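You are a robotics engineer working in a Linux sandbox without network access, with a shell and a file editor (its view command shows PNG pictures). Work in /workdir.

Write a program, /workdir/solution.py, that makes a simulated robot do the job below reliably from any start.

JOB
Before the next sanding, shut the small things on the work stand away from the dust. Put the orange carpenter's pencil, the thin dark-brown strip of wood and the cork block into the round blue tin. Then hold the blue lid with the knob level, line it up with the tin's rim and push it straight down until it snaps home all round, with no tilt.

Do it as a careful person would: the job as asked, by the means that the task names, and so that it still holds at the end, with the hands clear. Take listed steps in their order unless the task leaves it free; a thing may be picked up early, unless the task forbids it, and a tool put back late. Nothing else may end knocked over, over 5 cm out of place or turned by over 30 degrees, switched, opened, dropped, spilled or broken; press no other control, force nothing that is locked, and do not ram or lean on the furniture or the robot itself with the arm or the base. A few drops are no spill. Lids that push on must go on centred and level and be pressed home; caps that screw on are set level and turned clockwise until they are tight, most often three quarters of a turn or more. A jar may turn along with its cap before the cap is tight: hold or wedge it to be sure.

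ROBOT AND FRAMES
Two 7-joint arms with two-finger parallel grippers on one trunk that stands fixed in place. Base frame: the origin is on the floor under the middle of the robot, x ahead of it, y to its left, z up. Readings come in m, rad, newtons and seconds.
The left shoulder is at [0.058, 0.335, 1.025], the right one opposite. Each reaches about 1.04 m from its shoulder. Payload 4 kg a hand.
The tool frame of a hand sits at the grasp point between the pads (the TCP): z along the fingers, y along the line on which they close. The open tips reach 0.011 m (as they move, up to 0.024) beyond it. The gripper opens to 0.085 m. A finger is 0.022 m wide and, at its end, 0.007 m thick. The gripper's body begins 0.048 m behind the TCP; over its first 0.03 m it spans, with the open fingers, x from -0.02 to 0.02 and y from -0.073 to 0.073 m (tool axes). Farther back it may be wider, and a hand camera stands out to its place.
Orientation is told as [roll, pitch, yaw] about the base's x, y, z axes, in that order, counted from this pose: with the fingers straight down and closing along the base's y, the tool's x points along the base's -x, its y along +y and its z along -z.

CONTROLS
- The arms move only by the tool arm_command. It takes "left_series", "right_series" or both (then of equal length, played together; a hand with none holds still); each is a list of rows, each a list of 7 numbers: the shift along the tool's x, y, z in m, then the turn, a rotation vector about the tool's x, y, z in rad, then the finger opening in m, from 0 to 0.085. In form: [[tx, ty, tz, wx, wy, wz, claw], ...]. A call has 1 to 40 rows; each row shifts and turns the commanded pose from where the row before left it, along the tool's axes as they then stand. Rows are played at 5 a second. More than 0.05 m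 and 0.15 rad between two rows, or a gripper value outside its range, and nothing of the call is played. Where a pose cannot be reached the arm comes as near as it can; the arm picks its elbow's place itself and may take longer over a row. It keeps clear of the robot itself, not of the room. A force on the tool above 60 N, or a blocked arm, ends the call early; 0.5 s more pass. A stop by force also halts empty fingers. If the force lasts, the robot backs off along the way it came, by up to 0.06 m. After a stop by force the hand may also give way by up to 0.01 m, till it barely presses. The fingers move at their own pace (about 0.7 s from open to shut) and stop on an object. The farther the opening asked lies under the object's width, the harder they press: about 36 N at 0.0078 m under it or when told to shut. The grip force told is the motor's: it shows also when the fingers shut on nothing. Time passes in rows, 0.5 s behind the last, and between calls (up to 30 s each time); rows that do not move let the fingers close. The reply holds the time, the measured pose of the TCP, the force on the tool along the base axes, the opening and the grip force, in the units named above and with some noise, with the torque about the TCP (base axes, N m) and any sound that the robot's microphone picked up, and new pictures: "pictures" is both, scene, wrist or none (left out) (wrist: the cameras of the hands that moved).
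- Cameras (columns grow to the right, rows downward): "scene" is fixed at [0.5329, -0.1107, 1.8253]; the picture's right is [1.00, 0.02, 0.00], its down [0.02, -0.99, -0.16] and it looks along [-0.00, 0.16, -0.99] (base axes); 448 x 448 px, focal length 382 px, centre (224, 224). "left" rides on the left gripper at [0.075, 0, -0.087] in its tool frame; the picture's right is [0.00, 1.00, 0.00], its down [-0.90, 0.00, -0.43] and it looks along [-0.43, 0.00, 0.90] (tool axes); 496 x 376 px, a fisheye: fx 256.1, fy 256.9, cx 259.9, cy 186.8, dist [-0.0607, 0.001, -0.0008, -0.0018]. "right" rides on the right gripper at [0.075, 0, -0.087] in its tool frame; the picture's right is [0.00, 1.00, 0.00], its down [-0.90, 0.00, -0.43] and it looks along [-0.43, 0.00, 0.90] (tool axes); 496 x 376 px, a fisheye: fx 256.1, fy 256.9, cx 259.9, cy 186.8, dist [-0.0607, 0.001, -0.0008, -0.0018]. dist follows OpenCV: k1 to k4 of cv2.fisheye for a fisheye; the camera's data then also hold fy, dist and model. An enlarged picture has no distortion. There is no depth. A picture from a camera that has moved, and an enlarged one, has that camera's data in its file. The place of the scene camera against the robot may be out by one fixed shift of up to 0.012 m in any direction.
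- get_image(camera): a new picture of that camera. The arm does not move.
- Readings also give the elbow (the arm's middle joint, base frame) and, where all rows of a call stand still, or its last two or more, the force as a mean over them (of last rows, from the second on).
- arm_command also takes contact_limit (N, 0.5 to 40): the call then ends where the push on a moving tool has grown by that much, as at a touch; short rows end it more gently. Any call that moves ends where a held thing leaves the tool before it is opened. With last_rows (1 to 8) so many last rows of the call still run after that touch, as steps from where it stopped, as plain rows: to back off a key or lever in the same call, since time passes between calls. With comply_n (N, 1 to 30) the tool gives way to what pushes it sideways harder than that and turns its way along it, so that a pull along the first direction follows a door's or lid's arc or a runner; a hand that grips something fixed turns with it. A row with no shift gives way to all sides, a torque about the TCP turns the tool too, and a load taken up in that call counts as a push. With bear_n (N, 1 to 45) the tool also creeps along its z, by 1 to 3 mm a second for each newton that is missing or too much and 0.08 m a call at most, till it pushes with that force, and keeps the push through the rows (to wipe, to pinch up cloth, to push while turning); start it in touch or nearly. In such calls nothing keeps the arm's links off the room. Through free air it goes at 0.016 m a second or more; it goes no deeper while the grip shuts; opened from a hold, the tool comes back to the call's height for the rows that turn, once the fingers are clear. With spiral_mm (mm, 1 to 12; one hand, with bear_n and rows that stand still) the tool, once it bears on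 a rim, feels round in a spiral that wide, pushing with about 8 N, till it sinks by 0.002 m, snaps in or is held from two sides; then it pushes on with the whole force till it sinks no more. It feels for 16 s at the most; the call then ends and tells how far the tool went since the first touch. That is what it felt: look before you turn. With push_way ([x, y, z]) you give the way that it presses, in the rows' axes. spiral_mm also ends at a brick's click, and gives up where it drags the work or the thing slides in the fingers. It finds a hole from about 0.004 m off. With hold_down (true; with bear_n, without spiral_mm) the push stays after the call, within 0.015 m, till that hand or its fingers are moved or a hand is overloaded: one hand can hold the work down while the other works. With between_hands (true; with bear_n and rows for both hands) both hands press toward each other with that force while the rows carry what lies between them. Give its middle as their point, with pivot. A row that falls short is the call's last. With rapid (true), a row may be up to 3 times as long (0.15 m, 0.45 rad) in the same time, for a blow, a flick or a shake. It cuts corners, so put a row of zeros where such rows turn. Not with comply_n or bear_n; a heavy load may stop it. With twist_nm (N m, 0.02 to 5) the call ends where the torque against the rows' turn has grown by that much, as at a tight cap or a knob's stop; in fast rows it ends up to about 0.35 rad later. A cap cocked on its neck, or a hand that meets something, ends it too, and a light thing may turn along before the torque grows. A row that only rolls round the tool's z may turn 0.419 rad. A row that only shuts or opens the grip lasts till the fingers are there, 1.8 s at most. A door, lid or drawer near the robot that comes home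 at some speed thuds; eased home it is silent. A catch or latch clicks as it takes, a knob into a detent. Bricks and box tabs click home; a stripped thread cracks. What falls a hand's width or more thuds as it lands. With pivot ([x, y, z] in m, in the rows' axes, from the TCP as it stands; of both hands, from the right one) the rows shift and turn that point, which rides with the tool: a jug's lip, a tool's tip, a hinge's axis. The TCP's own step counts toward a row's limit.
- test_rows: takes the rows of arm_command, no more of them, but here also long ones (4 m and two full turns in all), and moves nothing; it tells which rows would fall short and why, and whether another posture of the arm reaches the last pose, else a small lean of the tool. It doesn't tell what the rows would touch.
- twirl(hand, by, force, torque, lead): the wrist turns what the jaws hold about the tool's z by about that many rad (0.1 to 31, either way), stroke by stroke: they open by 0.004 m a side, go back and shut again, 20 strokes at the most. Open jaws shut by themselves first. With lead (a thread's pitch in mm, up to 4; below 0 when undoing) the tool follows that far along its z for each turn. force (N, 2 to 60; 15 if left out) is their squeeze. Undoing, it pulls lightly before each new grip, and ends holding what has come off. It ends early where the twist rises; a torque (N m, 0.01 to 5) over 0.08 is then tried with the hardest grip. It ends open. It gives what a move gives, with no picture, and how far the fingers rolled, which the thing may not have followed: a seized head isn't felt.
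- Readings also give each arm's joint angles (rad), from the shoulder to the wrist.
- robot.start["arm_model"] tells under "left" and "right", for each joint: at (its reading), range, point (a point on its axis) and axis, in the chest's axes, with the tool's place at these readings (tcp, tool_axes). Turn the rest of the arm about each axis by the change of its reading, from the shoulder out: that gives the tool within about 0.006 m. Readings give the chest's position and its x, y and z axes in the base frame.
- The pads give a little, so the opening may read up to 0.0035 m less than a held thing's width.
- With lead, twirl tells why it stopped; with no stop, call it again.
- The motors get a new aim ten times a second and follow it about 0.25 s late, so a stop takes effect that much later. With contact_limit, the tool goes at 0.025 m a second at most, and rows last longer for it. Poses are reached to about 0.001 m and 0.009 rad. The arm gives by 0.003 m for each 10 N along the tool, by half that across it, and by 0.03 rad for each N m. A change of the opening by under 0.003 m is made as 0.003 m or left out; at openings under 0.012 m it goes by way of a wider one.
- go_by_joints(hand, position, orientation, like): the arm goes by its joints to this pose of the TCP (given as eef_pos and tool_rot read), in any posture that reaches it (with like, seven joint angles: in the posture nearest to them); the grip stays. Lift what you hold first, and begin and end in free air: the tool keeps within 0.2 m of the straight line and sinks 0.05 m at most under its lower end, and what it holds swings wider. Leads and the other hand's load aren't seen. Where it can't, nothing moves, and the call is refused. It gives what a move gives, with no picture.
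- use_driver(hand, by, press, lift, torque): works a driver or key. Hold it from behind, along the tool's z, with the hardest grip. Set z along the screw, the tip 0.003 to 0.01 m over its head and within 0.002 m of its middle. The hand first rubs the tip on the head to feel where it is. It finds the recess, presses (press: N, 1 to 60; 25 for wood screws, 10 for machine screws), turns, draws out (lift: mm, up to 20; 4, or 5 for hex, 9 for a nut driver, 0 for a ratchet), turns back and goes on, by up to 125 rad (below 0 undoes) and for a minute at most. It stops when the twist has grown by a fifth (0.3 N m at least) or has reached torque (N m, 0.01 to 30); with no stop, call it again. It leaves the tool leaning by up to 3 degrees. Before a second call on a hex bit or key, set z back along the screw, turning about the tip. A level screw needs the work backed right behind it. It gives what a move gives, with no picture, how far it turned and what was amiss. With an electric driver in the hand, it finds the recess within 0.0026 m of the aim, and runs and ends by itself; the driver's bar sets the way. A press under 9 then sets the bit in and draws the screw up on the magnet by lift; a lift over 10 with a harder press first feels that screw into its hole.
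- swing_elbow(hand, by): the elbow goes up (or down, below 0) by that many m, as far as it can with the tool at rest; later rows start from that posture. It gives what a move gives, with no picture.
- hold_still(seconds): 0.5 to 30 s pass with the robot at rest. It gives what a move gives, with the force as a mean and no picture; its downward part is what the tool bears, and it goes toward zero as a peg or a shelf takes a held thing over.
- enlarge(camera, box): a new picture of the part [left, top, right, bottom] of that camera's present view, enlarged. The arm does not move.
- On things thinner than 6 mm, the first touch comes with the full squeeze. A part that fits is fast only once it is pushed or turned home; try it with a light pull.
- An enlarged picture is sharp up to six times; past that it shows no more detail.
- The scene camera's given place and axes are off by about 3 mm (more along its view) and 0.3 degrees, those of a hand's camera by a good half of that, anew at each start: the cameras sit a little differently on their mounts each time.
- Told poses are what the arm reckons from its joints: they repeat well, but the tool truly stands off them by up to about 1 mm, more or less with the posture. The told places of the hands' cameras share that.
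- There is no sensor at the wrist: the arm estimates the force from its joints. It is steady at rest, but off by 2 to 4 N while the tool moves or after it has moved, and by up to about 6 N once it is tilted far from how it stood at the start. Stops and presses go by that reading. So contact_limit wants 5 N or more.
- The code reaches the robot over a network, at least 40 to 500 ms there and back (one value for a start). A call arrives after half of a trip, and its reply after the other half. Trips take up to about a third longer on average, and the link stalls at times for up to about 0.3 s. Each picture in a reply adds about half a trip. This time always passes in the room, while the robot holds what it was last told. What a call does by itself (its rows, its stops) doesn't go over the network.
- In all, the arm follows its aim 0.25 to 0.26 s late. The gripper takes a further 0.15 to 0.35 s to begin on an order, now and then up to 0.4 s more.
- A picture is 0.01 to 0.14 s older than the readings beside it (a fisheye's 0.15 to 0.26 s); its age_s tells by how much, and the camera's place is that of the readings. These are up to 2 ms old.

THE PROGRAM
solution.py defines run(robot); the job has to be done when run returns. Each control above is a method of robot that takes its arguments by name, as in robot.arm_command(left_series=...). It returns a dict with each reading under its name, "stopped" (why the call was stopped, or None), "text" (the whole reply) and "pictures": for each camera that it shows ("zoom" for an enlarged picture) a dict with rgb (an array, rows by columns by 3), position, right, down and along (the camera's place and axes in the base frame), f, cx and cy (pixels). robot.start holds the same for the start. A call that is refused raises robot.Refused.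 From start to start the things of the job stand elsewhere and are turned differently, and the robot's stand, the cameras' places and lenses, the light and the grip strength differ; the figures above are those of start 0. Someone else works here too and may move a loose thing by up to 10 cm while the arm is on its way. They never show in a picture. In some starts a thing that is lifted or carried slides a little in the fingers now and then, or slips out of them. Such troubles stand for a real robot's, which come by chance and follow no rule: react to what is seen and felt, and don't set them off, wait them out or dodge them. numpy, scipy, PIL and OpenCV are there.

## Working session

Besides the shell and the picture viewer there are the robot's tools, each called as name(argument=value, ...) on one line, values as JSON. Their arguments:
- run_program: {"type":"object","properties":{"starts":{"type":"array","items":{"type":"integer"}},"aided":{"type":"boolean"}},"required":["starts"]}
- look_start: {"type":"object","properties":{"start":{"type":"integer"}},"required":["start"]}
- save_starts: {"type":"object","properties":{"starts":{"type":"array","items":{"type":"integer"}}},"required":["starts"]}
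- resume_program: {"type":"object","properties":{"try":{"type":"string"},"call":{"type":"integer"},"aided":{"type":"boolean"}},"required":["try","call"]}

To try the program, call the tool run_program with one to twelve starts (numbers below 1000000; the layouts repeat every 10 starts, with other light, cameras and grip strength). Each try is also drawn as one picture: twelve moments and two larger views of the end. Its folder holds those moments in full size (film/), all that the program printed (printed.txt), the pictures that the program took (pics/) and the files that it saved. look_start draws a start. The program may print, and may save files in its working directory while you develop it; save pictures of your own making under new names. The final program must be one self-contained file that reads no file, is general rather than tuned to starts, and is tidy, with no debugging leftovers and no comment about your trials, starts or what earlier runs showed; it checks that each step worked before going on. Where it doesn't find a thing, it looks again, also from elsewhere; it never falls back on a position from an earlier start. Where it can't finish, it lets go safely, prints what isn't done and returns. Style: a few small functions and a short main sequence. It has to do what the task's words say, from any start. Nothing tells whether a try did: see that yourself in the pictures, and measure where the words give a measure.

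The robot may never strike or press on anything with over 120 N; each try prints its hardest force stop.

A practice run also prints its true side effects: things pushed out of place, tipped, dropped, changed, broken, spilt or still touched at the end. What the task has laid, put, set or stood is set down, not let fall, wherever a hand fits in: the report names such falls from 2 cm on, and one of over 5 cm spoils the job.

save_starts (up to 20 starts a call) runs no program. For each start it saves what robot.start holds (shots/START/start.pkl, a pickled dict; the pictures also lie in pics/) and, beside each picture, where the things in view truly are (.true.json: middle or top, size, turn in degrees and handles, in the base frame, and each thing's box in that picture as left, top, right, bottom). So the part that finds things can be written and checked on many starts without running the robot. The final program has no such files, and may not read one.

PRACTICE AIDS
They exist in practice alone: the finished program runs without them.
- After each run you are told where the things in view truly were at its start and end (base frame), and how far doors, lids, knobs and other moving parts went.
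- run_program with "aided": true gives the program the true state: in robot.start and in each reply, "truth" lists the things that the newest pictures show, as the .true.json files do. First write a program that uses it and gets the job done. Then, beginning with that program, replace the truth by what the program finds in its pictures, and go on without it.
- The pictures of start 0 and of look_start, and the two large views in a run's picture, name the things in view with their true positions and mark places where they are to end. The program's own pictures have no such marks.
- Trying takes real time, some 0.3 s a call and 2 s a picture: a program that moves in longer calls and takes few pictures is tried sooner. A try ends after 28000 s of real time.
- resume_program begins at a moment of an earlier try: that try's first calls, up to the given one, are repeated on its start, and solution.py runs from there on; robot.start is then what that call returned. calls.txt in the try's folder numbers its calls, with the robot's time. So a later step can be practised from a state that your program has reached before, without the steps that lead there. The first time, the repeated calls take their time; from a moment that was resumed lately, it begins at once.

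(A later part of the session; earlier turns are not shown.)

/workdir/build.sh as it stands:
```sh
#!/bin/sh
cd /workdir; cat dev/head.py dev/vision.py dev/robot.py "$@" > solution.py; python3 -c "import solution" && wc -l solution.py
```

run_program(starts=[27,34,35,36,37,38], aided=true)

```text
start 27: the program ran to its end; ended at 583 s after 245 calls; force stops 0; side effects: none; picture: runs/018_start27/film.png
truly, at the start (base frame, m): carpenter's pencil middle [0.712, -0.12, 0.759], turned -172.0 degrees; biscuit tin top [0.49, 0.1, 0.778], turned 180.0 degrees; sapele offcut middle [0.736, -0.256, 0.759], turned -99.0 degrees; cork block middle [0.75, 0.3, 0.771], turned 180.0 degrees; biscuit tin middle [0.49, 0.1, 0.816], turned 180.0 degrees; orbital sander switch middle [0.53, -0.37, 0.92], turned to 0.1 degrees (shut 0.0, open 50.0); lid middle [0.5, -0.15, 0.791], turned 180.0 degrees; long MDF board middle [0.5, -0.14, 0.765], turned -79.0 degrees
truly, at the end (base frame, m): carpenter's pencil middle [0.473, 0.134, 0.784], turned -140.0 degrees; biscuit tin top [0.488, 0.115, 0.778], turned 176.0 degrees; sapele offcut middle [0.498, 0.103, 0.781], turned -137.0 degrees; cork block middle [0.49, 0.116, 0.803], turned 130.0 degrees; biscuit tin middle [0.488, 0.115, 0.816], turned 176.0 degrees; orbital sander switch middle [0.53, -0.37, 0.92], turned to -0.0 degrees (shut 0.0, open 50.0); 120 grit sanding disc middle [0.525, -0.705, 0.757], turned -140.0 degrees; orbital sander middle [0.514, -0.367, 0.841], turned -101.0 degrees; 180 grit sanding disc middle [0.65, -0.71, 0.757], turned 180.0 degrees; 120 grit sanding disc middle [0.595, 0.325, 0.757], turned -160.0 degrees; cordless work light switch middle [0.846,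 -0.56, 0.842], turned to -0.0 degrees (shut 0.0, open 50.0)
truly, parts that move: orbital sander switch turns from 0 (shut) to 50 (open) degrees: 0.1 at the start, 0 to 0.1 on the way, -0 at the end; cordless work light switch turns from 0 (shut) to 50 (open) degrees: -0 at the start, -0 to -0 on the way, -0 at the end
Setback: the right hand did not get there: INJECTED: the held thing left the tool
Setback: the tin stood in the way
Setback: the right hand did not get there: INJECTED: the held thing left the tool
Setback: the left hand did not get there: INJECTED: the held thing left the tool
Setback: the tin stood in the way
Setback: the right hand did not get there: INJECTED: the held thing left the tool
Setback: the lid lies askew on the tin
Done: the things are in the tin and its lid is snapped on.

start 34: the program ran to its end; ended at 563 s after 228 calls; force stops 0; side effects: case cork was dropped, not set down; cork block was let fall 5 cm into its place; picture: runs/018_start34/film.png
truly, at the start (base frame, m): carpenter's pencil middle [0.662, -0.17, 0.759], turned -172.0 degrees; biscuit tin top [0.44, 0.05, 0.778], turned 180.0 degrees; sapele offcut middle [0.686, -0.278, 0.759], turned 92.0 degrees; cork block middle [0.701, 0.215, 0.771], turned 91.0 degrees; biscuit tin middle [0.44, 0.05, 0.816], turned 180.0 degrees; orbital sander switch middle [0.48, -0.42, 0.92], turned to 0.1 degrees (shut 0.0, open 50.0); lid middle [0.45, -0.2, 0.791], turned 180.0 degrees; long MDF board middle [0.45, -0.19, 0.765], turned -79.0 degrees; orbital sander middle [0.464, -0.417, 0.841], turned -100.0 degrees; 120 grit sanding disc middle [0.545, 0.275, 0.757], turned -160.0 degrees; worn sanding disc middle [0.68, 0.015, 0.757], turned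 -130.0 degrees
truly, at the end (base frame, m): carpenter's pencil middle [0.42, 0.071, 0.781], turned -142.0 degrees; sapele offcut middle [0.445, 0.035, 0.781], turned 41.0 degrees; cork block middle [0.438, 0.06, 0.8], turned 107.0 degrees; biscuit tin middle [0.434, 0.05, 0.816], turned 176.0 degrees; orbital sander switch middle [0.48, -0.42, 0.92], turned to -0.0 degrees (shut 0.0, open 50.0); orbital sander middle [0.464, -0.417, 0.841], turned -101.0 degrees; 120 grit sanding disc middle [0.475, -0.755, 0.757], turned -140.0 degrees; 180 grit sanding disc middle [0.6, -0.76, 0.757], turned 180.0 degrees; cordless work light switch middle [0.796, -0.61, 0.842], turned to -0.0 degrees (shut 0.0, open 50.0); work light's battery pack release key middle [0.774, -0.475, 0.802], turned to -0.0 degrees (shut 0.0, open 14.0); cordless work light middle [0.786, -0.549, 0.796], turned -171.0 degrees; work light's battery pack middle [0.765, -0.417, 0.799], turned -171.0 degrees; 120 grit sanding disc middle [0.545, 0.275, 0.757], turned -160.0 degrees
truly, parts that move: orbital sander switch turns from 0 (shut) to 50 (open) degrees: 0.1 at the start, 0 to 0.1 on the way, -0 at the end; cordless work light switch turns from 0 (shut) to 50 (open) degrees: -0 at the start, -0 to -0 on the way, -0 at the end; work light's battery pack release key turns from 0 (shut) to 14 (open) degrees: -0 at the start, -0 to -0 on the way, -0 at the end
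Setback: the right hand did not get there: INJECTED: the held thing left the tool
Setback: the tin stood in the way
Setback: the right hand did not get there: INJECTED: the held thing left the tool
Setback: the tin stood in the way
Setback: the left hand did not get there: INJECTED: the held thing left the tool
Setback: the tin stood in the way
Setback: the left hand did not get there: INJECTED: the held thing left the tool
Done: the things are in the tin and its lid is snapped on.

start 35: the program ran to its end; ended at 440 s after 196 calls; force stops 0; side effects: none; picture: runs/018_start35/film.png
truly, at the start (base frame, m): carpenter's pencil middle [0.612, -0.12, 0.759], turned -172.0 degrees; biscuit tin top [0.39, 0.1, 0.778], turned 180.0 degrees; sapele offcut middle [0.641, -0.215, 0.759], turned 114.0 degrees; cork block middle [0.65, 0.3, 0.771], turned -180.0 degrees; biscuit tin middle [0.39, 0.1, 0.816], turned 180.0 degrees; orbital sander switch middle [0.431, -0.369, 0.92], turned to 0.1 degrees (shut 0.0, open 50.0); lid middle [0.4, -0.15, 0.791], turned 180.0 degrees; long MDF board middle [0.4, -0.14, 0.765], turned -79.0 degrees; 120 grit sanding disc middle [0.495, 0.325, 0.757], turned -160.0 degrees; orbital sander middle [0.414, -0.367, 0.841], turned -100.0 degrees; worn sanding disc middle [0.63, 0.065, 0.757], turned -130.0 degrees
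truly, at the end (base frame, m): carpenter's pencil middle [0.379, 0.112, 0.781], turned -138.0 degrees; biscuit tin top [0.39, 0.101, 0.778], turned -180.0 degrees; sapele offcut middle [0.403, 0.087, 0.781], turned 43.0 degrees; cork block middle [0.39, 0.102, 0.8], turned 133.0 degrees; biscuit tin middle [0.39, 0.101, 0.816], turned -180.0 degrees; orbital sander switch middle [0.43, -0.371, 0.92], turned to -0.0 degrees (shut 0.0, open 50.0); 120 grit sanding disc middle [0.425, -0.705, 0.757], turned -140.0 degrees; orbital sander middle [0.414, -0.367, 0.841], turned -102.0 degrees; 180 grit sanding disc middle [0.55, -0.71, 0.757], turned -180.0 degrees; cordless work light switch middle [0.746, -0.56, 0.842], turned to -0.0 degrees (shut 0.0, open 50.0); cordless work light middle [0.736, -0.499, 0.796], turned -171.0 degrees; 120 grit sanding disc middle [0.495, 0.325, 0.757], turned -160.0 degrees; work light's battery pack release key middle [0.725, -0.424, 0.802], turned to -0.0 degrees (shut 0.0, open 14.0); work light's battery pack middle [0.715, -0.367, 0.799], turned -171.0 degrees
truly, parts that move: orbital sander switch turns from 0 (shut) to 50 (open) degrees: 0.1 at the start, 0 to 0.1 on the way, -0 at the end; cordless work light switch turns from 0 (shut) to 50 (open) degrees: -0 at the start, -0 to -0 on the way, -0 at the end; work light's battery pack release key turns from 0 (shut) to 14 (open) degrees: -0 at the start, -0 to -0 on the way, -0 at the end
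Setback: the right hand did not get there: INJECTED: the held thing left the tool
Setback: the right hand did not get there: INJECTED: the held thing left the tool
Setback: the left hand did not get there: INJECTED: the held thing left the tool
Setback: the right hand did not get there: INJECTED: the held thing left the tool
Setback: the lid lies askew on the tin
Done: the things are in the tin and its lid is snapped on.

start 36: the program ran to its end; ended at 387 s after 169 calls; force stops 0; side effects: case cork was dropped, not set down; cork block was let fall 8 cm into its place; picture: runs/018_start36/film.png
truly, at the start (base frame, m): carpenter's pencil middle [0.662, -0.12, 0.759], turned -172.0 degrees; biscuit tin top [0.44, 0.1, 0.778], turned 180.0 degrees; sapele offcut middle [0.675, -0.22, 0.759], turned -176.0 degrees; cork block middle [0.706, 0.263, 0.771], turned -89.0 degrees; biscuit tin middle [0.44, 0.1, 0.816], turned 180.0 degrees; orbital sander switch middle [0.481, -0.369, 0.92], turned to 0.1 degrees (shut 0.0, open 50.0); lid middle [0.45, -0.15, 0.791], turned 180.0 degrees; long MDF board middle [0.45, -0.14, 0.765], turned -79.0 degrees; orbital sander middle [0.464, -0.367, 0.841], turned -100.0 degrees
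truly, at the end (base frame, m): cork block middle [0.44, 0.084, 0.817], turned -9.0 degrees; biscuit tin middle [0.441, 0.102, 0.816], turned -180.0 degrees; orbital sander switch middle [0.481, -0.369, 0.92], turned to -0.0 degrees (shut 0.0, open 50.0); 120 grit sanding disc middle [0.475, -0.705, 0.757], turned -140.0 degrees; orbital sander middle [0.464, -0.367, 0.841], turned -100.0 degrees; 180 grit sanding disc middle [0.6, -0.71, 0.757], turned -180.0 degrees; cordless work light switch middle [0.796, -0.56, 0.842], turned to -0.0 degrees (shut 0.0, open 50.0); 120 grit sanding disc middle [0.545, 0.325, 0.757], turned -160.0 degrees; cordless work light middle [0.786, -0.499, 0.796], turned -171.0 degrees; work light's battery pack release key middle [0.775, -0.424, 0.802], turned to -0.0 degrees (shut 0.0, open 14.0)
truly, parts that move: orbital sander switch turns from 0 (shut) to 50 (open) degrees: 0.1 at the start, 0 to 0.1 on the way, -0 at the end; cordless work light switch turns from 0 (shut) to 50 (open) degrees: -0 at the start, -0 to -0 on the way, -0 at the end; work light's battery pack release key turns from 0 (shut) to 14 (open) degrees: -0 at the start, -0 to -0 on the way, -0 at the end
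Setback: the right hand did not get there: INJECTED: the held thing left the tool
Setback: the right hand did not get there: INJECTED: the held thing left the tool
Setback: the left hand did not get there: INJECTED: the held thing left the tool
Setback: the right hand did not get there: INJECTED: the held thing left the tool
Setback: the lid is not in the fingers
Done: the things are in the tin and its lid is snapped on.

start 37: the program ran to its end; ended at 442 s after 199 calls; force stops 0; side effects: case cork was dropped, not set down; cork block was let fall 6 cm into its place; picture: runs/018_start37/film.png
truly, at the start (base frame, m): carpenter's pencil middle [0.712, -0.12, 0.759], turned -172.0 degrees; biscuit tin top [0.49, 0.1, 0.778], turned 180.0 degrees; sapele offcut middle [0.736, -0.256, 0.759], turned -99.0 degrees; cork block middle [0.75, 0.3, 0.771], turned 180.0 degrees; biscuit tin middle [0.49, 0.1, 0.816], turned 180.0 degrees; orbital sander switch middle [0.53, -0.37, 0.92], turned to 0.1 degrees (shut 0.0, open 50.0); lid middle [0.5, -0.15, 0.791], turned 180.0 degrees; orbital sander middle [0.514, -0.367, 0.841], turned -100.0 degrees; long MDF board middle [0.5, -0.14, 0.765], turned -79.0 degrees
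truly, at the end (base frame, m): cork block middle [0.519, 0.148, 0.819], turned 147.0 degrees; biscuit tin middle [0.492, 0.102, 0.816], turned 179.0 degrees; orbital sander switch middle [0.53, -0.37, 0.92], turned to -0.0 degrees (shut 0.0, open 50.0); 120 grit sanding disc middle [0.525, -0.705, 0.757], turned -140.0 degrees; orbital sander middle [0.514, -0.367, 0.841], turned -101.0 degrees; 180 grit sanding disc middle [0.65, -0.71, 0.757], turned 180.0 degrees; 120 grit sanding disc middle [0.595, 0.325, 0.757], turned -160.0 degrees; cordless work light switch middle [0.846, -0.56, 0.842], turned to -0.0 degrees (shut 0.0, open 50.0)
truly, parts that move: orbital sander switch turns from 0 (shut) to 50 (open) degrees: 0.1 at the start, 0 to 0.1 on the way, -0 at the end; cordless work light switch turns from 0 (shut) to 50 (open) degrees: -0 at the start, -0 to -0 on the way, -0 at the end
Setback: the right hand did not get there: INJECTED: the held thing left the tool
Setback: the tin stood in the way
Setback: the right hand did not get there: INJECTED: the held thing left the tool
Setback: the left hand did not get there: INJECTED: the held thing left the tool
Setback: the right hand did not get there: INJECTED: the held thing left the tool
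Setback: the lid lies askew on the tin
Done: the things are in the tin and its lid is snapped on.

start 38: the program ran to its end; ended at 512 s after 225 calls; force stops 0; side effects: case cork was dropped, not set down; cork block was let fall 6 cm into its place; picture: runs/018_start38/film.png
truly, at the start (base frame, m): carpenter's pencil middle [0.662, -0.17, 0.759], turned -172.0 degrees; biscuit tin top [0.44, 0.05, 0.778], turned 180.0 degrees; sapele offcut middle [0.684, -0.279, 0.759], turned 101.0 degrees; cork block middle [0.7, 0.25, 0.771], turned 180.0 degrees; biscuit tin middle [0.44, 0.05, 0.816], turned 180.0 degrees; orbital sander switch middle [0.48, -0.42, 0.92], turned to 0.1 degrees (shut 0.0, open 50.0); lid middle [0.45, -0.2, 0.791], turned 180.0 degrees; orbital sander middle [0.464, -0.417, 0.841], turned -100.0 degrees; long MDF board middle [0.45, -0.19, 0.765], turned -79.0 degrees; 120 grit sanding disc middle [0.545, 0.275, 0.757], turned -160.0 degrees
truly, at the end (base frame, m): cork block middle [0.449, 0.042, 0.815], turned 160.0 degrees; biscuit tin middle [0.439, 0.044, 0.816], turned 178.0 degrees; orbital sander switch middle [0.48, -0.42, 0.92], turned to -0.0 degrees (shut 0.0, open 50.0); orbital sander middle [0.464, -0.417, 0.841], turned -101.0 degrees; 120 grit sanding disc middle [0.475, -0.755, 0.757], turned -140.0 degrees; 180 grit sanding disc middle [0.6, -0.76, 0.757], turned 180.0 degrees; cordless work light switch middle [0.796, -0.61, 0.842], turned to -0.0 degrees (shut 0.0, open 50.0); work light's battery pack release key middle [0.774, -0.475, 0.802], turned to -0.0 degrees (shut 0.0, open 14.0); cordless work light middle [0.786, -0.549, 0.796], turned -171.0 degrees; work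 light's battery pack middle [0.765, -0.417, 0.799], turned -171.0 degrees; 120 grit sanding disc middle [0.545, 0.275, 0.757], turned -160.0 degrees
truly, parts that move: orbital sander switch turns from 0 (shut) to 50 (open) degrees: 0.1 at the start, 0 to 0.1 on the way, -0 at the end; cordless work light switch turns from 0 (shut) to 50 (open) degrees: -0 at the start, -0 to -0 on the way, -0 at the end; work light's battery pack release key turns from 0 (shut) to 14 (open) degrees: -0 at the start, -0 to -0 on the way, -0 at the end
Setback: the right hand did not get there: INJECTED: the held thing left the tool
Setback: the tin stood in the way
Setback: the right hand did not get there: INJECTED: the held thing left the tool
Setback: the tin stood in the way
Setback: the wood strip did not come down to the tin's floor
Setback: the left hand did not get there: INJECTED: the held thing left the tool
Setback: the right hand did not get there: INJECTED: the held thing left the tool
Setback: the lid lies askew on the tin
Done: the things are in the tin and its lid is snapped on.
```

```bash
cd /workdir && ./build.sh && ls runs | tr '\n' ' '; echo; ls runs/018_start36; grep -l "left the tool\|leaves the tool\|slipp" runs/*/log.txt runs/*/printed.txt 2>/dev/null | head -50; echo; grep -h "left the tool" runs/*/log.txt | grep -v INJECTED | cut -c1-260 | head -30
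```

```text
787 solution.py
002_start0 003_start0 004_start0 004_start1 006_start1 006_start2 006_start3 006_start4 006_start5 006_start7 007_start3 008_start6 008_start8 009_start6 010_start0 010_start10 010_start11 010_start12 010_start13 010_start14 010_start15 010_start2 010_start8 010_start9 011_start21 011_start22 011_start23 011_start24 011_start25 011_start26 012_start30 012_start31 013_start22 014_start26 015_start22 016_start21 016_start23 016_start26 016_start27 016_start28 016_start29 016_start32 016_start34 017_start21 017_start23 017_start27 017_start28 017_start32 017_start34 018_start27 018_start34 018_start35 018_start36 018_start37 018_start38 
calls.txt
film
film.png
log.txt
pics
printed.txt
rec.pkl
solution.py
runs/010_start13/log.txt
runs/011_start21/log.txt
runs/011_start22/log.txt
runs/011_start23/log.txt
runs/011_start24/log.txt
runs/011_start25/log.txt
runs/011_start26/log.txt
runs/016_start21/log.txt
runs/016_start23/log.txt
runs/016_start26/log.txt
runs/016_start27/log.txt
runs/016_start28/log.txt
runs/016_start29/log.txt
runs/016_start32/log.txt
runs/016_start34/log.txt
runs/017_start21/log.txt
runs/017_start23/log.txt
runs/017_start27/log.txt
runs/017_start28/log.txt
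runs/017_start32/log.txt
runs/017_start34/log.txt
runs/018_start27/log.txt
runs/018_start34/log.txt
runs/018_start35/log.txt
runs/018_start36/log.txt
runs/018_start37/log.txt
runs/018_start38/log.txt
runs/003_start0/printed.txt
runs/006_start2/printed.txt
runs/010_start13/printed.txt
runs/011_start21/printed.txt
runs/011_start22/printed.txt
runs/011_start23/printed.txt
runs/011_start24/printed.txt
runs/011_start25/printed.txt
runs/011_start26/printed.txt
runs/016_start21/printed.txt
runs/016_start23/printed.txt
runs/016_start26/printed.txt
runs/016_start27/printed.txt
runs/016_start28/printed.txt
runs/016_start29/printed.txt
runs/016_start32/printed.txt
runs/016_start34/printed.txt
runs/017_start21/printed.txt
runs/017_start23/printed.txt
runs/017_start27/printed.txt
runs/017_start28/printed.txt
runs/017_start32/printed.txt
runs/017_start34/printed.txt

21 44 r go<hover<lay_in_tin [0.4625, 0.0278, 0.9072] [-0.001, 0.0, -2.482] F [-0.4, -1.9, 0.1] g 0.0 stopped in row 8 (right hand): the held thing left the tool; the comma
## Setback: the right hand did not get there: stopped in row 8 (right hand): the held thing left the tool; the commanded pose is now the measured one
83 173 r go<hover<lay_in_tin [0.4469, 0.037, 0.9023] [0.002, -0.005, -2.397] F [1.4, -1.6, 0.2] g 0.0 heard: thud stopped in row 7 (right hand): the held thing left the tool; the comma
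## Setback: the right hand did not get there: stopped in row 7 (right hand): the held thing left the tool; the commanded pose is now the measured one
122 299 r feel<lay_in_tin<put_away [0.4266, 0.0509, 0.8081] [0.003, 0.005, -2.395] F [-0.8, 1.8, 1.8] g 0.0 stopped in row 31 (right hand): the held thing left the tool; the comm
```

```bash
cd /workdir && cat summ.py; for s in 34 36 37 38; do echo == $s; grep -n -A4 "INJECTED [0-9]" runs/018_start$s/log.txt | cut -c1-200; done
```

```text
import sys,glob,re
for d in sorted(sum((glob.glob('/workdir/runs/'+p) for p in sys.argv[1:]),[]),key=lambda s:(s.split('_')[0],int(s.split('start')[-1]))):
    try: L=open(d+'/log.txt').read().split('\n')
    except FileNotFoundError: continue
    last={}; out=[]; prev=None
    for i,l in enumerate(L):
        if l.startswith('        T '): last[l.split()[1]]=l.split(None,2)[2]
        if l.startswith('##') and 'Done:' not in l and 'left the tool' not in l:
            if l!=prev: out.append('      '+l[:110])
            else: out[-1]+=' +'
            prev=l
        elif 'left the tool' in l and l[0]!='#' or 'REFUSED' in l:
            prev=None; T=[]
            for m in L[i+1:i+7]:
                if m.startswith('        T '): T.append(m.strip()[2:])
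                elif m[:1].isdigit(): break
            out.append('   '+l.split()[0]+' '+('inj' if 'INJ' in l else 'SLIP '+l.split()[3])+' '+'; '.join(T))
    snd=' '.join(re.search(r'heard: ([a-z, ]+?)( stopped| INJ|$)',l).group(1) for l in L if 'heard:' in l)
    print(d.split('/')[-1],'lid',last.get('lid'),'tin',last.get('tin'),'|',snd); print(*out,sep='\n') if out else None
== 34
30:19 50 r go<hover<lay_in_tin [0.4909, -0.0057, 0.9037] [0.0, 0.0, -2.566] F [-0.2, -2.5, -0.7] g 0.0 INJECTED 13 at 0.56 left the tool
31-        T pencil [0.535, -0.042, 0.776] -146.0 168
32-## Setback: the right hand did not get there: INJECTED: the held thing left the tool
33-20 52 r let_go<put_back [0.4909, -0.0057, 0.9037] [0.0, 0.0, -2.566] F [-0.2, -2.6, -0.7] g 0.0119
34-21 53 r rise<park [0.4907, -0.0063, 1.0303] [-0.002, 0.002, -2.566] F [-0.8, -1.2, -0.1] g 0.0119
--
126:84 216 r go<hover<lay_in_tin [0.4561, 0.0404, 0.9043] [0.003, 0.002, -2.396] F [-2.5, -2.2, -1.2] g 0.0 INJECTED 16 at 0.84 left the tool
127-        T strip [0.557, -0.063, 0.772] 25.0 11
128-## Setback: the right hand did not get there: INJECTED: the held thing left the tool
129-85 217 r let_go<put_back [0.4561, 0.0404, 0.9043] [0.003, 0.002, -2.396] F [-2.4, -2.2, -1.1] g 0.0119
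130-86 219 r rise<park [0.4564, 0.0402, 1.0304] [0.003, 0.003, -2.398] F [-3.4, -1.6, -0.8] g 0.0119
--
223:149 382 l go<hover<lay_in_tin [0.4717, 0.0648, 0.9013] [-0.002, 0.002, 2.222] F [-0.1, 0.0, 0.6] g 0.0 INJECTED 60 at 0.68 left the tool
224-        T cork [0.55, 0.125, 0.786] 124.0 90
225-## Setback: the left hand did not get there: INJECTED: the held thing left the tool
226-150 384 l let_go<put_back [0.4717, 0.0648, 0.9013] [-0.002, 0.002, 2.222] F [-0.2, 0.0, 0.7] g 0.0119
227-151 385 l rise<park [0.4717, 0.0642, 1.0307] [-0.002, 0.002, 2.222] F [-0.7, -0.3, 0.0] g 0.0119
--
271:182 472 l go<hover<lay_in_tin [0.4117, 0.0344, 0.9087] [-0.002, 0.0, 2.288] F [-0.5, -0.5, 0.3] g 0.0 INJECTED 21 at 0.65 left the tool
272-        T pencil [0.383, 0.046, 0.781] -141.0 180
273-        T strip [0.409, 0.01, 0.781] 42.0 0
274-        T cork [0.401, 0.036, 0.8] 108.0 1
275-## Setback: the left hand did not get there: INJECTED: the held thing left the tool
== 36
33:21 50 r go<hover<lay_in_tin [0.545, -0.0063, 0.9065] [0.005, 0.004, -2.702] F [1.1, -0.9, -0.7] g 0.0 INJECTED 13 at 0.31 left the tool
34-        T pencil [0.59, -0.054, 0.78] -163.0 82
35-## Setback: the right hand did not get there: INJECTED: the held thing left the tool
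36-22 52 r let_go<put_back [0.545, -0.0063, 0.9065] [0.005, 0.004, -2.702] F [1.1, -0.9, -0.8] g 0.0122
37-23 53 r rise<park [0.5452, -0.0066, 1.0303] [0.005, 0.004, -2.702] F [0.7, -0.2, -1.0] g 0.0122
--
95:61 150 r go<hover<lay_in_tin [0.4821, 0.0382, 0.9058] [-0.002, 0.005, -2.504] F [0.7, -0.2, -0.4] g 0.0 INJECTED 16 at 0.71 left the tool
96-        T strip [0.542, -0.048, 0.775] 152.0 17
97-## Setback: the right hand did not get there: INJECTED: the held thing left the tool
98-62 151 r let_go<put_back [0.4821, 0.0382, 0.9058] [-0.002, 0.005, -2.504] F [0.8, -0.3, -0.3] g 0.0122
99-63 153 r rise<park [0.4819, 0.0388, 1.0299] [-0.002, 0.005, -2.504] F [0.9, -0.2, -0.4] g 0.0122
--
158:101 249 l go<hover<lay_in_tin [0.4436, 0.0952, 0.9049] [0.0, 0.005, 2.307] F [-0.8, 1.2, 0.7] g 0.0 INJECTED 60 at 0.89 left the tool
159-        T cork [0.439, 0.083, 0.817] -9.0 96
160-## Setback: the left hand did not get there: INJECTED: the held thing left the tool
161-102 250 l let_go<put_back [0.4436, 0.0952, 0.9049] [0.0, 0.005, 2.307] F [-0.7, 1.1, 0.7] g 0.0122
162-103 252 l rise<park [0.4439, 0.0954, 1.031] [0.0, 0.005, 2.307] F [-0.5, -2.0, -0.7] g 0.0122
--
191:123 301 r go<hover<shut_tin [0.4409, 0.1013, 0.9264] [0.002, -0.002, -2.252] F [0.3, -1.0, -0.8] g 0.0 INJECTED 21 at 0.86 left the tool
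192-        T lid [0.437, -0.031, 0.84] 179.0 31
193-## Setback: the right hand did not get there: INJECTED: the held thing left the tool
194-124 303 r let_go<put_back [0.4409, 0.1013, 0.9264] [0.002, -0.002, -2.252] F [0.1, -1.1, -0.7] g 0.0122
195-125 305 r rise<park [0.4423, 0.1008, 1.0298] [0.0, -0.002, -2.252] F [-0.3, -0.7, -0.5] g 0.0122
== 37
33:21 50 r go<hover<lay_in_tin [0.5541, 0.0335, 0.9062] [0.003, 0.005, -2.602] F [1.3, -0.6, -0.7] g 0.0 INJECTED 13 at 0.49 left the tool
34-        T pencil [0.592, -0.019, 0.776] -170.0 11
35-## Setback: the right hand did not get there: INJECTED: the held thing left the tool
36-22 51 r let_go<put_back [0.5541, 0.0334, 0.9062] [0.003, 0.005, -2.602] F [1.2, -0.6, -0.5] g 0.0122
37-23 52 r rise<park [0.5544, 0.0331, 1.0304] [0.002, 0.005, -2.602] F [0.4, -0.7, 0.0] g 0.0122
--
130:86 209 r go<hover<lay_in_tin [0.5796, -0.0172, 0.9064] [0.003, -0.002, -2.189] F [1.7, -1.7, -1.2] g 0.0 INJECTED 16 at 0.56 left the tool
131-        T strip [0.608, -0.079, 0.764] -84.0 90
132-## Setback: the right hand did not get there: INJECTED: the held thing left the tool
133-87 210 r let_go<put_back [0.5796, -0.0172, 0.9064] [0.003, -0.002, -2.189] F [1.7, -1.6, -1.1] g 0.0122
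134-88 212 r rise<park [0.5793, -0.0173, 1.0304] [0.003, 0.0, -2.189] F [1.5, -2.1, -0.9] g 0.0122
--
193:128 306 l go<hover<lay_in_tin [0.4878, 0.11, 0.9027] [-0.007, 0.002, 2.316] F [0.2, 1.1, 0.2] g 0.0 INJECTED 60 at 0.84 left the tool
194-        T cork [0.521, 0.145, 0.819] 146.0 87
195-## Setback: the left hand did not get there: INJECTED: the held thing left the tool
196-129 307 l let_go<put_back [0.4878, 0.11, 0.9027] [-0.007, 0.002, 2.316] F [0.2, 1.1, 0.3] g 0.0122
197-130 309 l rise<park [0.4878, 0.1095, 1.0311] [-0.007, 0.003, 2.316] F [0.1, 1.1, -0.3] g 0.0122
--
226:150 354 r go<hover<shut_tin [0.4921, 0.1034, 0.9275] [-0.002, -0.005, -2.246] F [1.1, -2.1, 0.1] g 0.0 INJECTED 21 at 0.78 left the tool
227-        T strip [0.5, 0.09, 0.786] -137.0 78
228-        T cork [0.518, 0.148, 0.819] 147.0 87
229-        T lid [0.491, -0.038, 0.838] -177.0 29
230-## Setback: the right hand did not get there: INJECTED: the held thing left the tool
== 38
33:21 50 r go<hover<lay_in_tin [0.5031, -0.0225, 0.8986] [-0.002, 0.0, -2.599] F [-0.6, 0.6, 0.3] g 0.0 INJECTED 13 at 0.53 left the tool
34-        T pencil [0.559, -0.062, 0.773] -161.0 9
35-## Setback: the right hand did not get there: INJECTED: the held thing left the tool
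36-22 51 r let_go<put_back [0.5031, -0.0225, 0.8987] [-0.002, 0.0, -2.599] F [-0.6, 0.6, 0.3] g 0.0119
37-23 52 r rise<park [0.5025, -0.022, 1.0296] [-0.002, 0.0, -2.599] F [0.8, 0.7, -0.8] g 0.0119
--
129:86 209 r go<hover<lay_in_tin [0.4934, -0.0111, 0.8999] [0.007, -0.004, -2.248] F [-1.8, 0.7, 0.7] g 0.0 INJECTED 16 at 0.70 left the tool
130-        T strip [0.544, -0.064, 0.773] 56.0 16
131-## Setback: the right hand did not get there: INJECTED: the held thing left the tool
132-87 210 r let_go<put_back [0.4934, -0.0112, 0.8999] [0.007, -0.004, -2.248] F [-1.9, 0.7, 0.7] g 0.0119
133-88 212 r rise<park [0.4926, -0.0112, 1.03] [0.007, -0.004, -2.248] F [-0.2, 1.0, 0.7] g 0.0119
--
227:152 380 l go<hover<lay_in_tin [0.4485, 0.0591, 0.8969] [-0.002, 0.0, 2.353] F [-0.3, -0.2, 0.2] g 0.0 INJECTED 60 at 0.78 left the tool
228-        T pencil [0.426, 0.058, 0.781] -139.0 0
229-        T strip [0.458, 0.023, 0.781] 46.0 0
230-        T cork [0.449, 0.042, 0.815] 160.0 91
231-## Setback: the left hand did not get there: INJECTED: the held thing left the tool
--
262:174 426 r go<hover<shut_tin [0.4388, 0.0405, 0.9195] [-0.005, -0.003, -2.249] F [-0.5, 2.4, 1.1] g 0.0 INJECTED 21 at 0.85 left the tool
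263-        T lid [0.443, -0.002, 0.87] 179.0 10
264-## Setback: the right hand did not get there: INJECTED: the held thing left the tool
265-175 428 r let_go<put_back [0.4388, 0.0405, 0.9195] [-0.005, -0.003, -2.249] F [-0.4, 2.3, 1.1] g 0.0119
266-176 430 r rise<park [0.4381, 0.0405, 1.0292] [-0.005, -0.003, -2.249] F [-0.6, 1.7, 0.2] g 0.0119
```

```bash
cd /workdir && grep -n "left the tool" runs/*/log.txt | grep -v "INJECTED\|##" | cut -c1-150; echo; for d in 003_start0 006_start2 010_start13 012_start30; do echo == $d; cat runs/$d/printed.txt | cut -c1-200 | grep -n -B3 -A3 "left the tool\|Setback" | head -40; done
```

```text
runs/010_start13/log.txt:34:21 44 r go<hover<lay_in_tin [0.4625, 0.0278, 0.9072] [-0.001, 0.0, -2.482] F [-0.4, -1.9, 0.1] g 0.0 stopped in row 8 (rig
runs/011_start24/log.txt:126:83 173 r go<hover<lay_in_tin [0.4469, 0.037, 0.9023] [0.002, -0.005, -2.397] F [1.4, -1.6, 0.2] g 0.0 heard: thud stopped
runs/018_start38/log.txt:183:122 299 r feel<lay_in_tin<put_away [0.4266, 0.0509, 0.8081] [0.003, 0.005, -2.395] F [-0.8, 1.8, 1.8] g 0.0 stopped in ro

== 003_start0
== 006_start2
== 010_start13
1:Setback: the right hand did not get there: stopped in row 8 (right hand): the held thing left the tool; the commanded pose is now the measured one
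2-Done: the things are in the tin and its lid is snapped on.
== 012_start30
1:Setback: the wood strip did not come down to the tin's floor
2-Done: the things are in the tin and its lid is snapped on.
```

```bash
cd /workdir && for f in $(grep -l "the held thing left the tool; the" runs/*/log.txt); do echo == $f; grep -B8 -A5 "the held thing left the tool; the comma" $f | grep -v "^##" | cut -c1-170; done
```

```text
== runs/010_start13/log.txt
        = see_bar [ 0.6617 -0.1702  0.7653] 0.1456 [0.17  0.013 0.007] 0.975
16 34 r go<take<put_away [0.6621, -0.1703, 0.8055] [-0.002, 0.002, -2.993] F [-1.9, -1.9, -0.1] g 0.0349
17 38 r feel<take<put_away [0.6622, -0.1693, 0.7792] [-0.002, 0.0, -2.993] F [0.7, -1.8, 1.4] g 0.0349 stopped in row 11 (right hand): the force on the tool changed by as
18 39 r take<put_away [0.6627, -0.17, 0.7813] [-0.002, 0.002, -2.993] F [0.1, -1.0, 0.1] g 0.0349
19 40 r grip<take<put_away [0.6624, -0.1698, 0.7813] [-0.002, 0.002, -2.993] F [-0.4, -1.6, 0.6] g 0.0133
        T pencil [0.662, -0.17, 0.76] -171.0 0
20 42 r rise<lay_in_tin<put_away [0.6625, -0.17, 0.908] [-0.002, 0.002, -2.991] F [-0.1, -0.4, -0.9] g 0.013
        T pencil [0.662, -0.17, 0.884] -171.0 0
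21 44 r go<hover<lay_in_tin [0.4625, 0.0278, 0.9072] [-0.001, 0.0, -2.482] F [-0.4, -1.9, 0.1] g 0.0 stopped in row 8 (right hand): the held thing left the tool; the comm
        T pencil [0.491, 0.004, 0.862] -148.0 180
22 45 r grip<let_go<put_back [0.4626, 0.028, 0.9076] [-0.003, 0.0, -2.482] F [-0.8, -2.0, 0.8] g 0.0119
23 47 r rise<park [0.4616, 0.0277, 1.0298] [-0.003, 0.0, -2.482] F [-0.5, -1.4, 0.3] g 0.0119
24 52 r park [0.4502, -0.6003, 1.0504] [0.002, 0.002, -2.248] F [0.4, -1.0, -0.8] g 0.0119
25 57 r go<look_into_tin<lies_in_tin [0.4409, 0.0482, 0.9225] [-0.002, -0.003, -2.251] F [-0.4, -0.8, -0.4] g 0.0853
26 look<look_into_tin<lies_in_tin picture right
== runs/011_start24/log.txt
        = see_bar [ 0.6126 -0.171   0.7595] 1.463 [0.13  0.016 0.006] 0.95
78 165 r go<take<put_away [0.6128, -0.1708, 0.7997] [0.005, -0.005, -1.679] F [0.9, 0.8, 0.4] g 0.0384
79 167 r feel<take<put_away [0.6133, -0.1714, 0.7783] [0.004, -0.005, -1.679] F [-0.7, 0.2, 0.7] g 0.0384 stopped in row 10 (right hand): the force on the tool changed by
80 168 r take<put_away [0.6129, -0.1715, 0.7803] [0.004, -0.005, -1.679] F [0.5, -0.7, 0.5] g 0.0384
81 170 r grip<take<put_away [0.6129, -0.1715, 0.7803] [0.004, -0.005, -1.679] F [0.5, -0.7, 0.6] g 0.0159
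        T strip [0.614, -0.169, 0.759] 84.0 180
82 171 r rise<lay_in_tin<put_away [0.613, -0.1726, 0.9037] [0.004, -0.003, -1.679] F [2.1, -1.3, -0.8] g 0.0159
        T strip [0.613, -0.17, 0.881] 84.0 180
83 173 r go<hover<lay_in_tin [0.4469, 0.037, 0.9023] [0.002, -0.005, -2.397] F [1.4, -1.6, 0.2] g 0.0 heard: thud stopped in row 7 (right hand): the held thing left the t
        T strip [0.427, 0.074, 0.788] 101.0 6
84 174 r grip<let_go<put_back [0.4468, 0.0368, 0.9023] [0.0, -0.003, -2.398] F [0.2, -2.1, -0.6] g 0.012
85 176 r rise<park [0.4469, 0.0374, 1.0308] [0.0, -0.002, -2.396] F [-0.8, -1.1, 1.4] g 0.012
86 181 r park [0.4502, -0.6006, 1.0501] [-0.002, -0.002, -2.251] F [0.5, -0.7, -0.2] g 0.012
87 186 r go<look_into_tin<lies_in_tin [0.436, 0.0492, 0.9179] [0.004, 0.002, -2.253] F [0.7, 0.0, 1.3] g 0.0853
88 look<look_into_tin<lies_in_tin picture right
== runs/018_start38/log.txt
```

```bash
cd /workdir && tail -3 runs/011_start24/calls.txt; sed -n 80,92p runs/011_start24/calls.txt | cut -c1-160; printf 'def run(robot):\n    print(robot.start["clock"])\n' > solution.py
```

```text
175 336.9 s get_image
176 338.3 s arm_command
177 343.2 s go_by_joints
80 164.8 s arm_command
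81 167.4 s arm_command
82 168.3 s arm_command
83 169.6 s arm_command
84 171.0 s arm_command
85 173.1 s arm_command
86 174.3 s arm_command
87 175.8 s arm_command
88 180.9 s go_by_joints
89 185.6 s arm_command
90 185.6 s get_image
91 187.8 s arm_command
92 192.9 s go_by_joints
```

resume_program(try="011_start24", call=90, aided=true)

```text
start 24: the program ran to its end; ended at 186 s after 0 calls; force stops 0; side effects: none; picture: runs/019_start24/film.png
truly, at the start (base frame, m): carpenter's pencil middle [0.662, -0.17, 0.759], turned -172.0 degrees; biscuit tin top [0.44, 0.05, 0.778], turned 180.0 degrees; sapele offcut middle [0.686, -0.278, 0.759], turned 92.0 degrees; cork block middle [0.701, 0.215, 0.771], turned 91.0 degrees; biscuit tin middle [0.44, 0.05, 0.816], turned 180.0 degrees; orbital sander switch middle [0.48, -0.42, 0.92], turned to 0.1 degrees (shut 0.0, open 50.0); lid middle [0.45, -0.2, 0.791], turned 180.0 degrees; orbital sander middle [0.464, -0.417, 0.841], turned -100.0 degrees; 120 grit sanding disc middle [0.545, 0.275, 0.757], turned -160.0 degrees; long MDF board middle [0.45, -0.19, 0.765], turned -79.0 degrees
truly, at the end (base frame, m): carpenter's pencil middle [0.428, 0.063, 0.781], turned -137.0 degrees; biscuit tin top [0.44, 0.05, 0.778], turned 180.0 degrees; sapele offcut middle [0.427, 0.074, 0.788], turned 101.0 degrees; cork block middle [0.701, 0.215, 0.771], turned 91.0 degrees; biscuit tin middle [0.44, 0.05, 0.816], turned 180.0 degrees; lid middle [0.45, -0.2, 0.791], turned 180.0 degrees; long MDF board middle [0.45, -0.19, 0.765], turned -79.0 degrees; worn sanding disc middle [0.68, 0.015, 0.757], turned -130.0 degrees; 120 grit sanding disc middle [0.545, 0.275, 0.757], turned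 -160.0 degrees
truly, parts that move: orbital sander switch turns from 0 (shut) to 50 (open) degrees: 0.1 at the start, 0 to 0.1 on the way, 0 at the end; cordless work light switch turns from 0 (shut) to 50 (open) degrees: -0 at the start, -0 to -0 on the way, -0 at the end
185.6
```

```bash
cd /workdir && ./build.sh && tail -25 solution.py
```

```text
787 solution.py
            hand.park()
    return False


def fill_tin(stand):
    """Put the things away in their order; gives the names of those that are left out."""
    for index, thing in enumerate(THINGS):
        stowed = persist(stand, put_away, thing)
        if not persist(stand, return_tin):
            print("Not done: the tin is not back where it stood.")
        if not stowed:
            return [thing.name for thing in THINGS[index:]]
    return []


def run(robot):
    stand = Stand(robot)
    left_out = fill_tin(stand)
    if left_out:
        print(f"Not done: the lid is not on, and not in the tin are: {', '.join(left_out)}.")
    elif not persist(stand, shut_tin):
        print("Not done: the things are in the tin, but its lid is not snapped on.")
    else:
        print("Done: the things are in the tin and its lid is snapped on.")
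    stand.clear()
```

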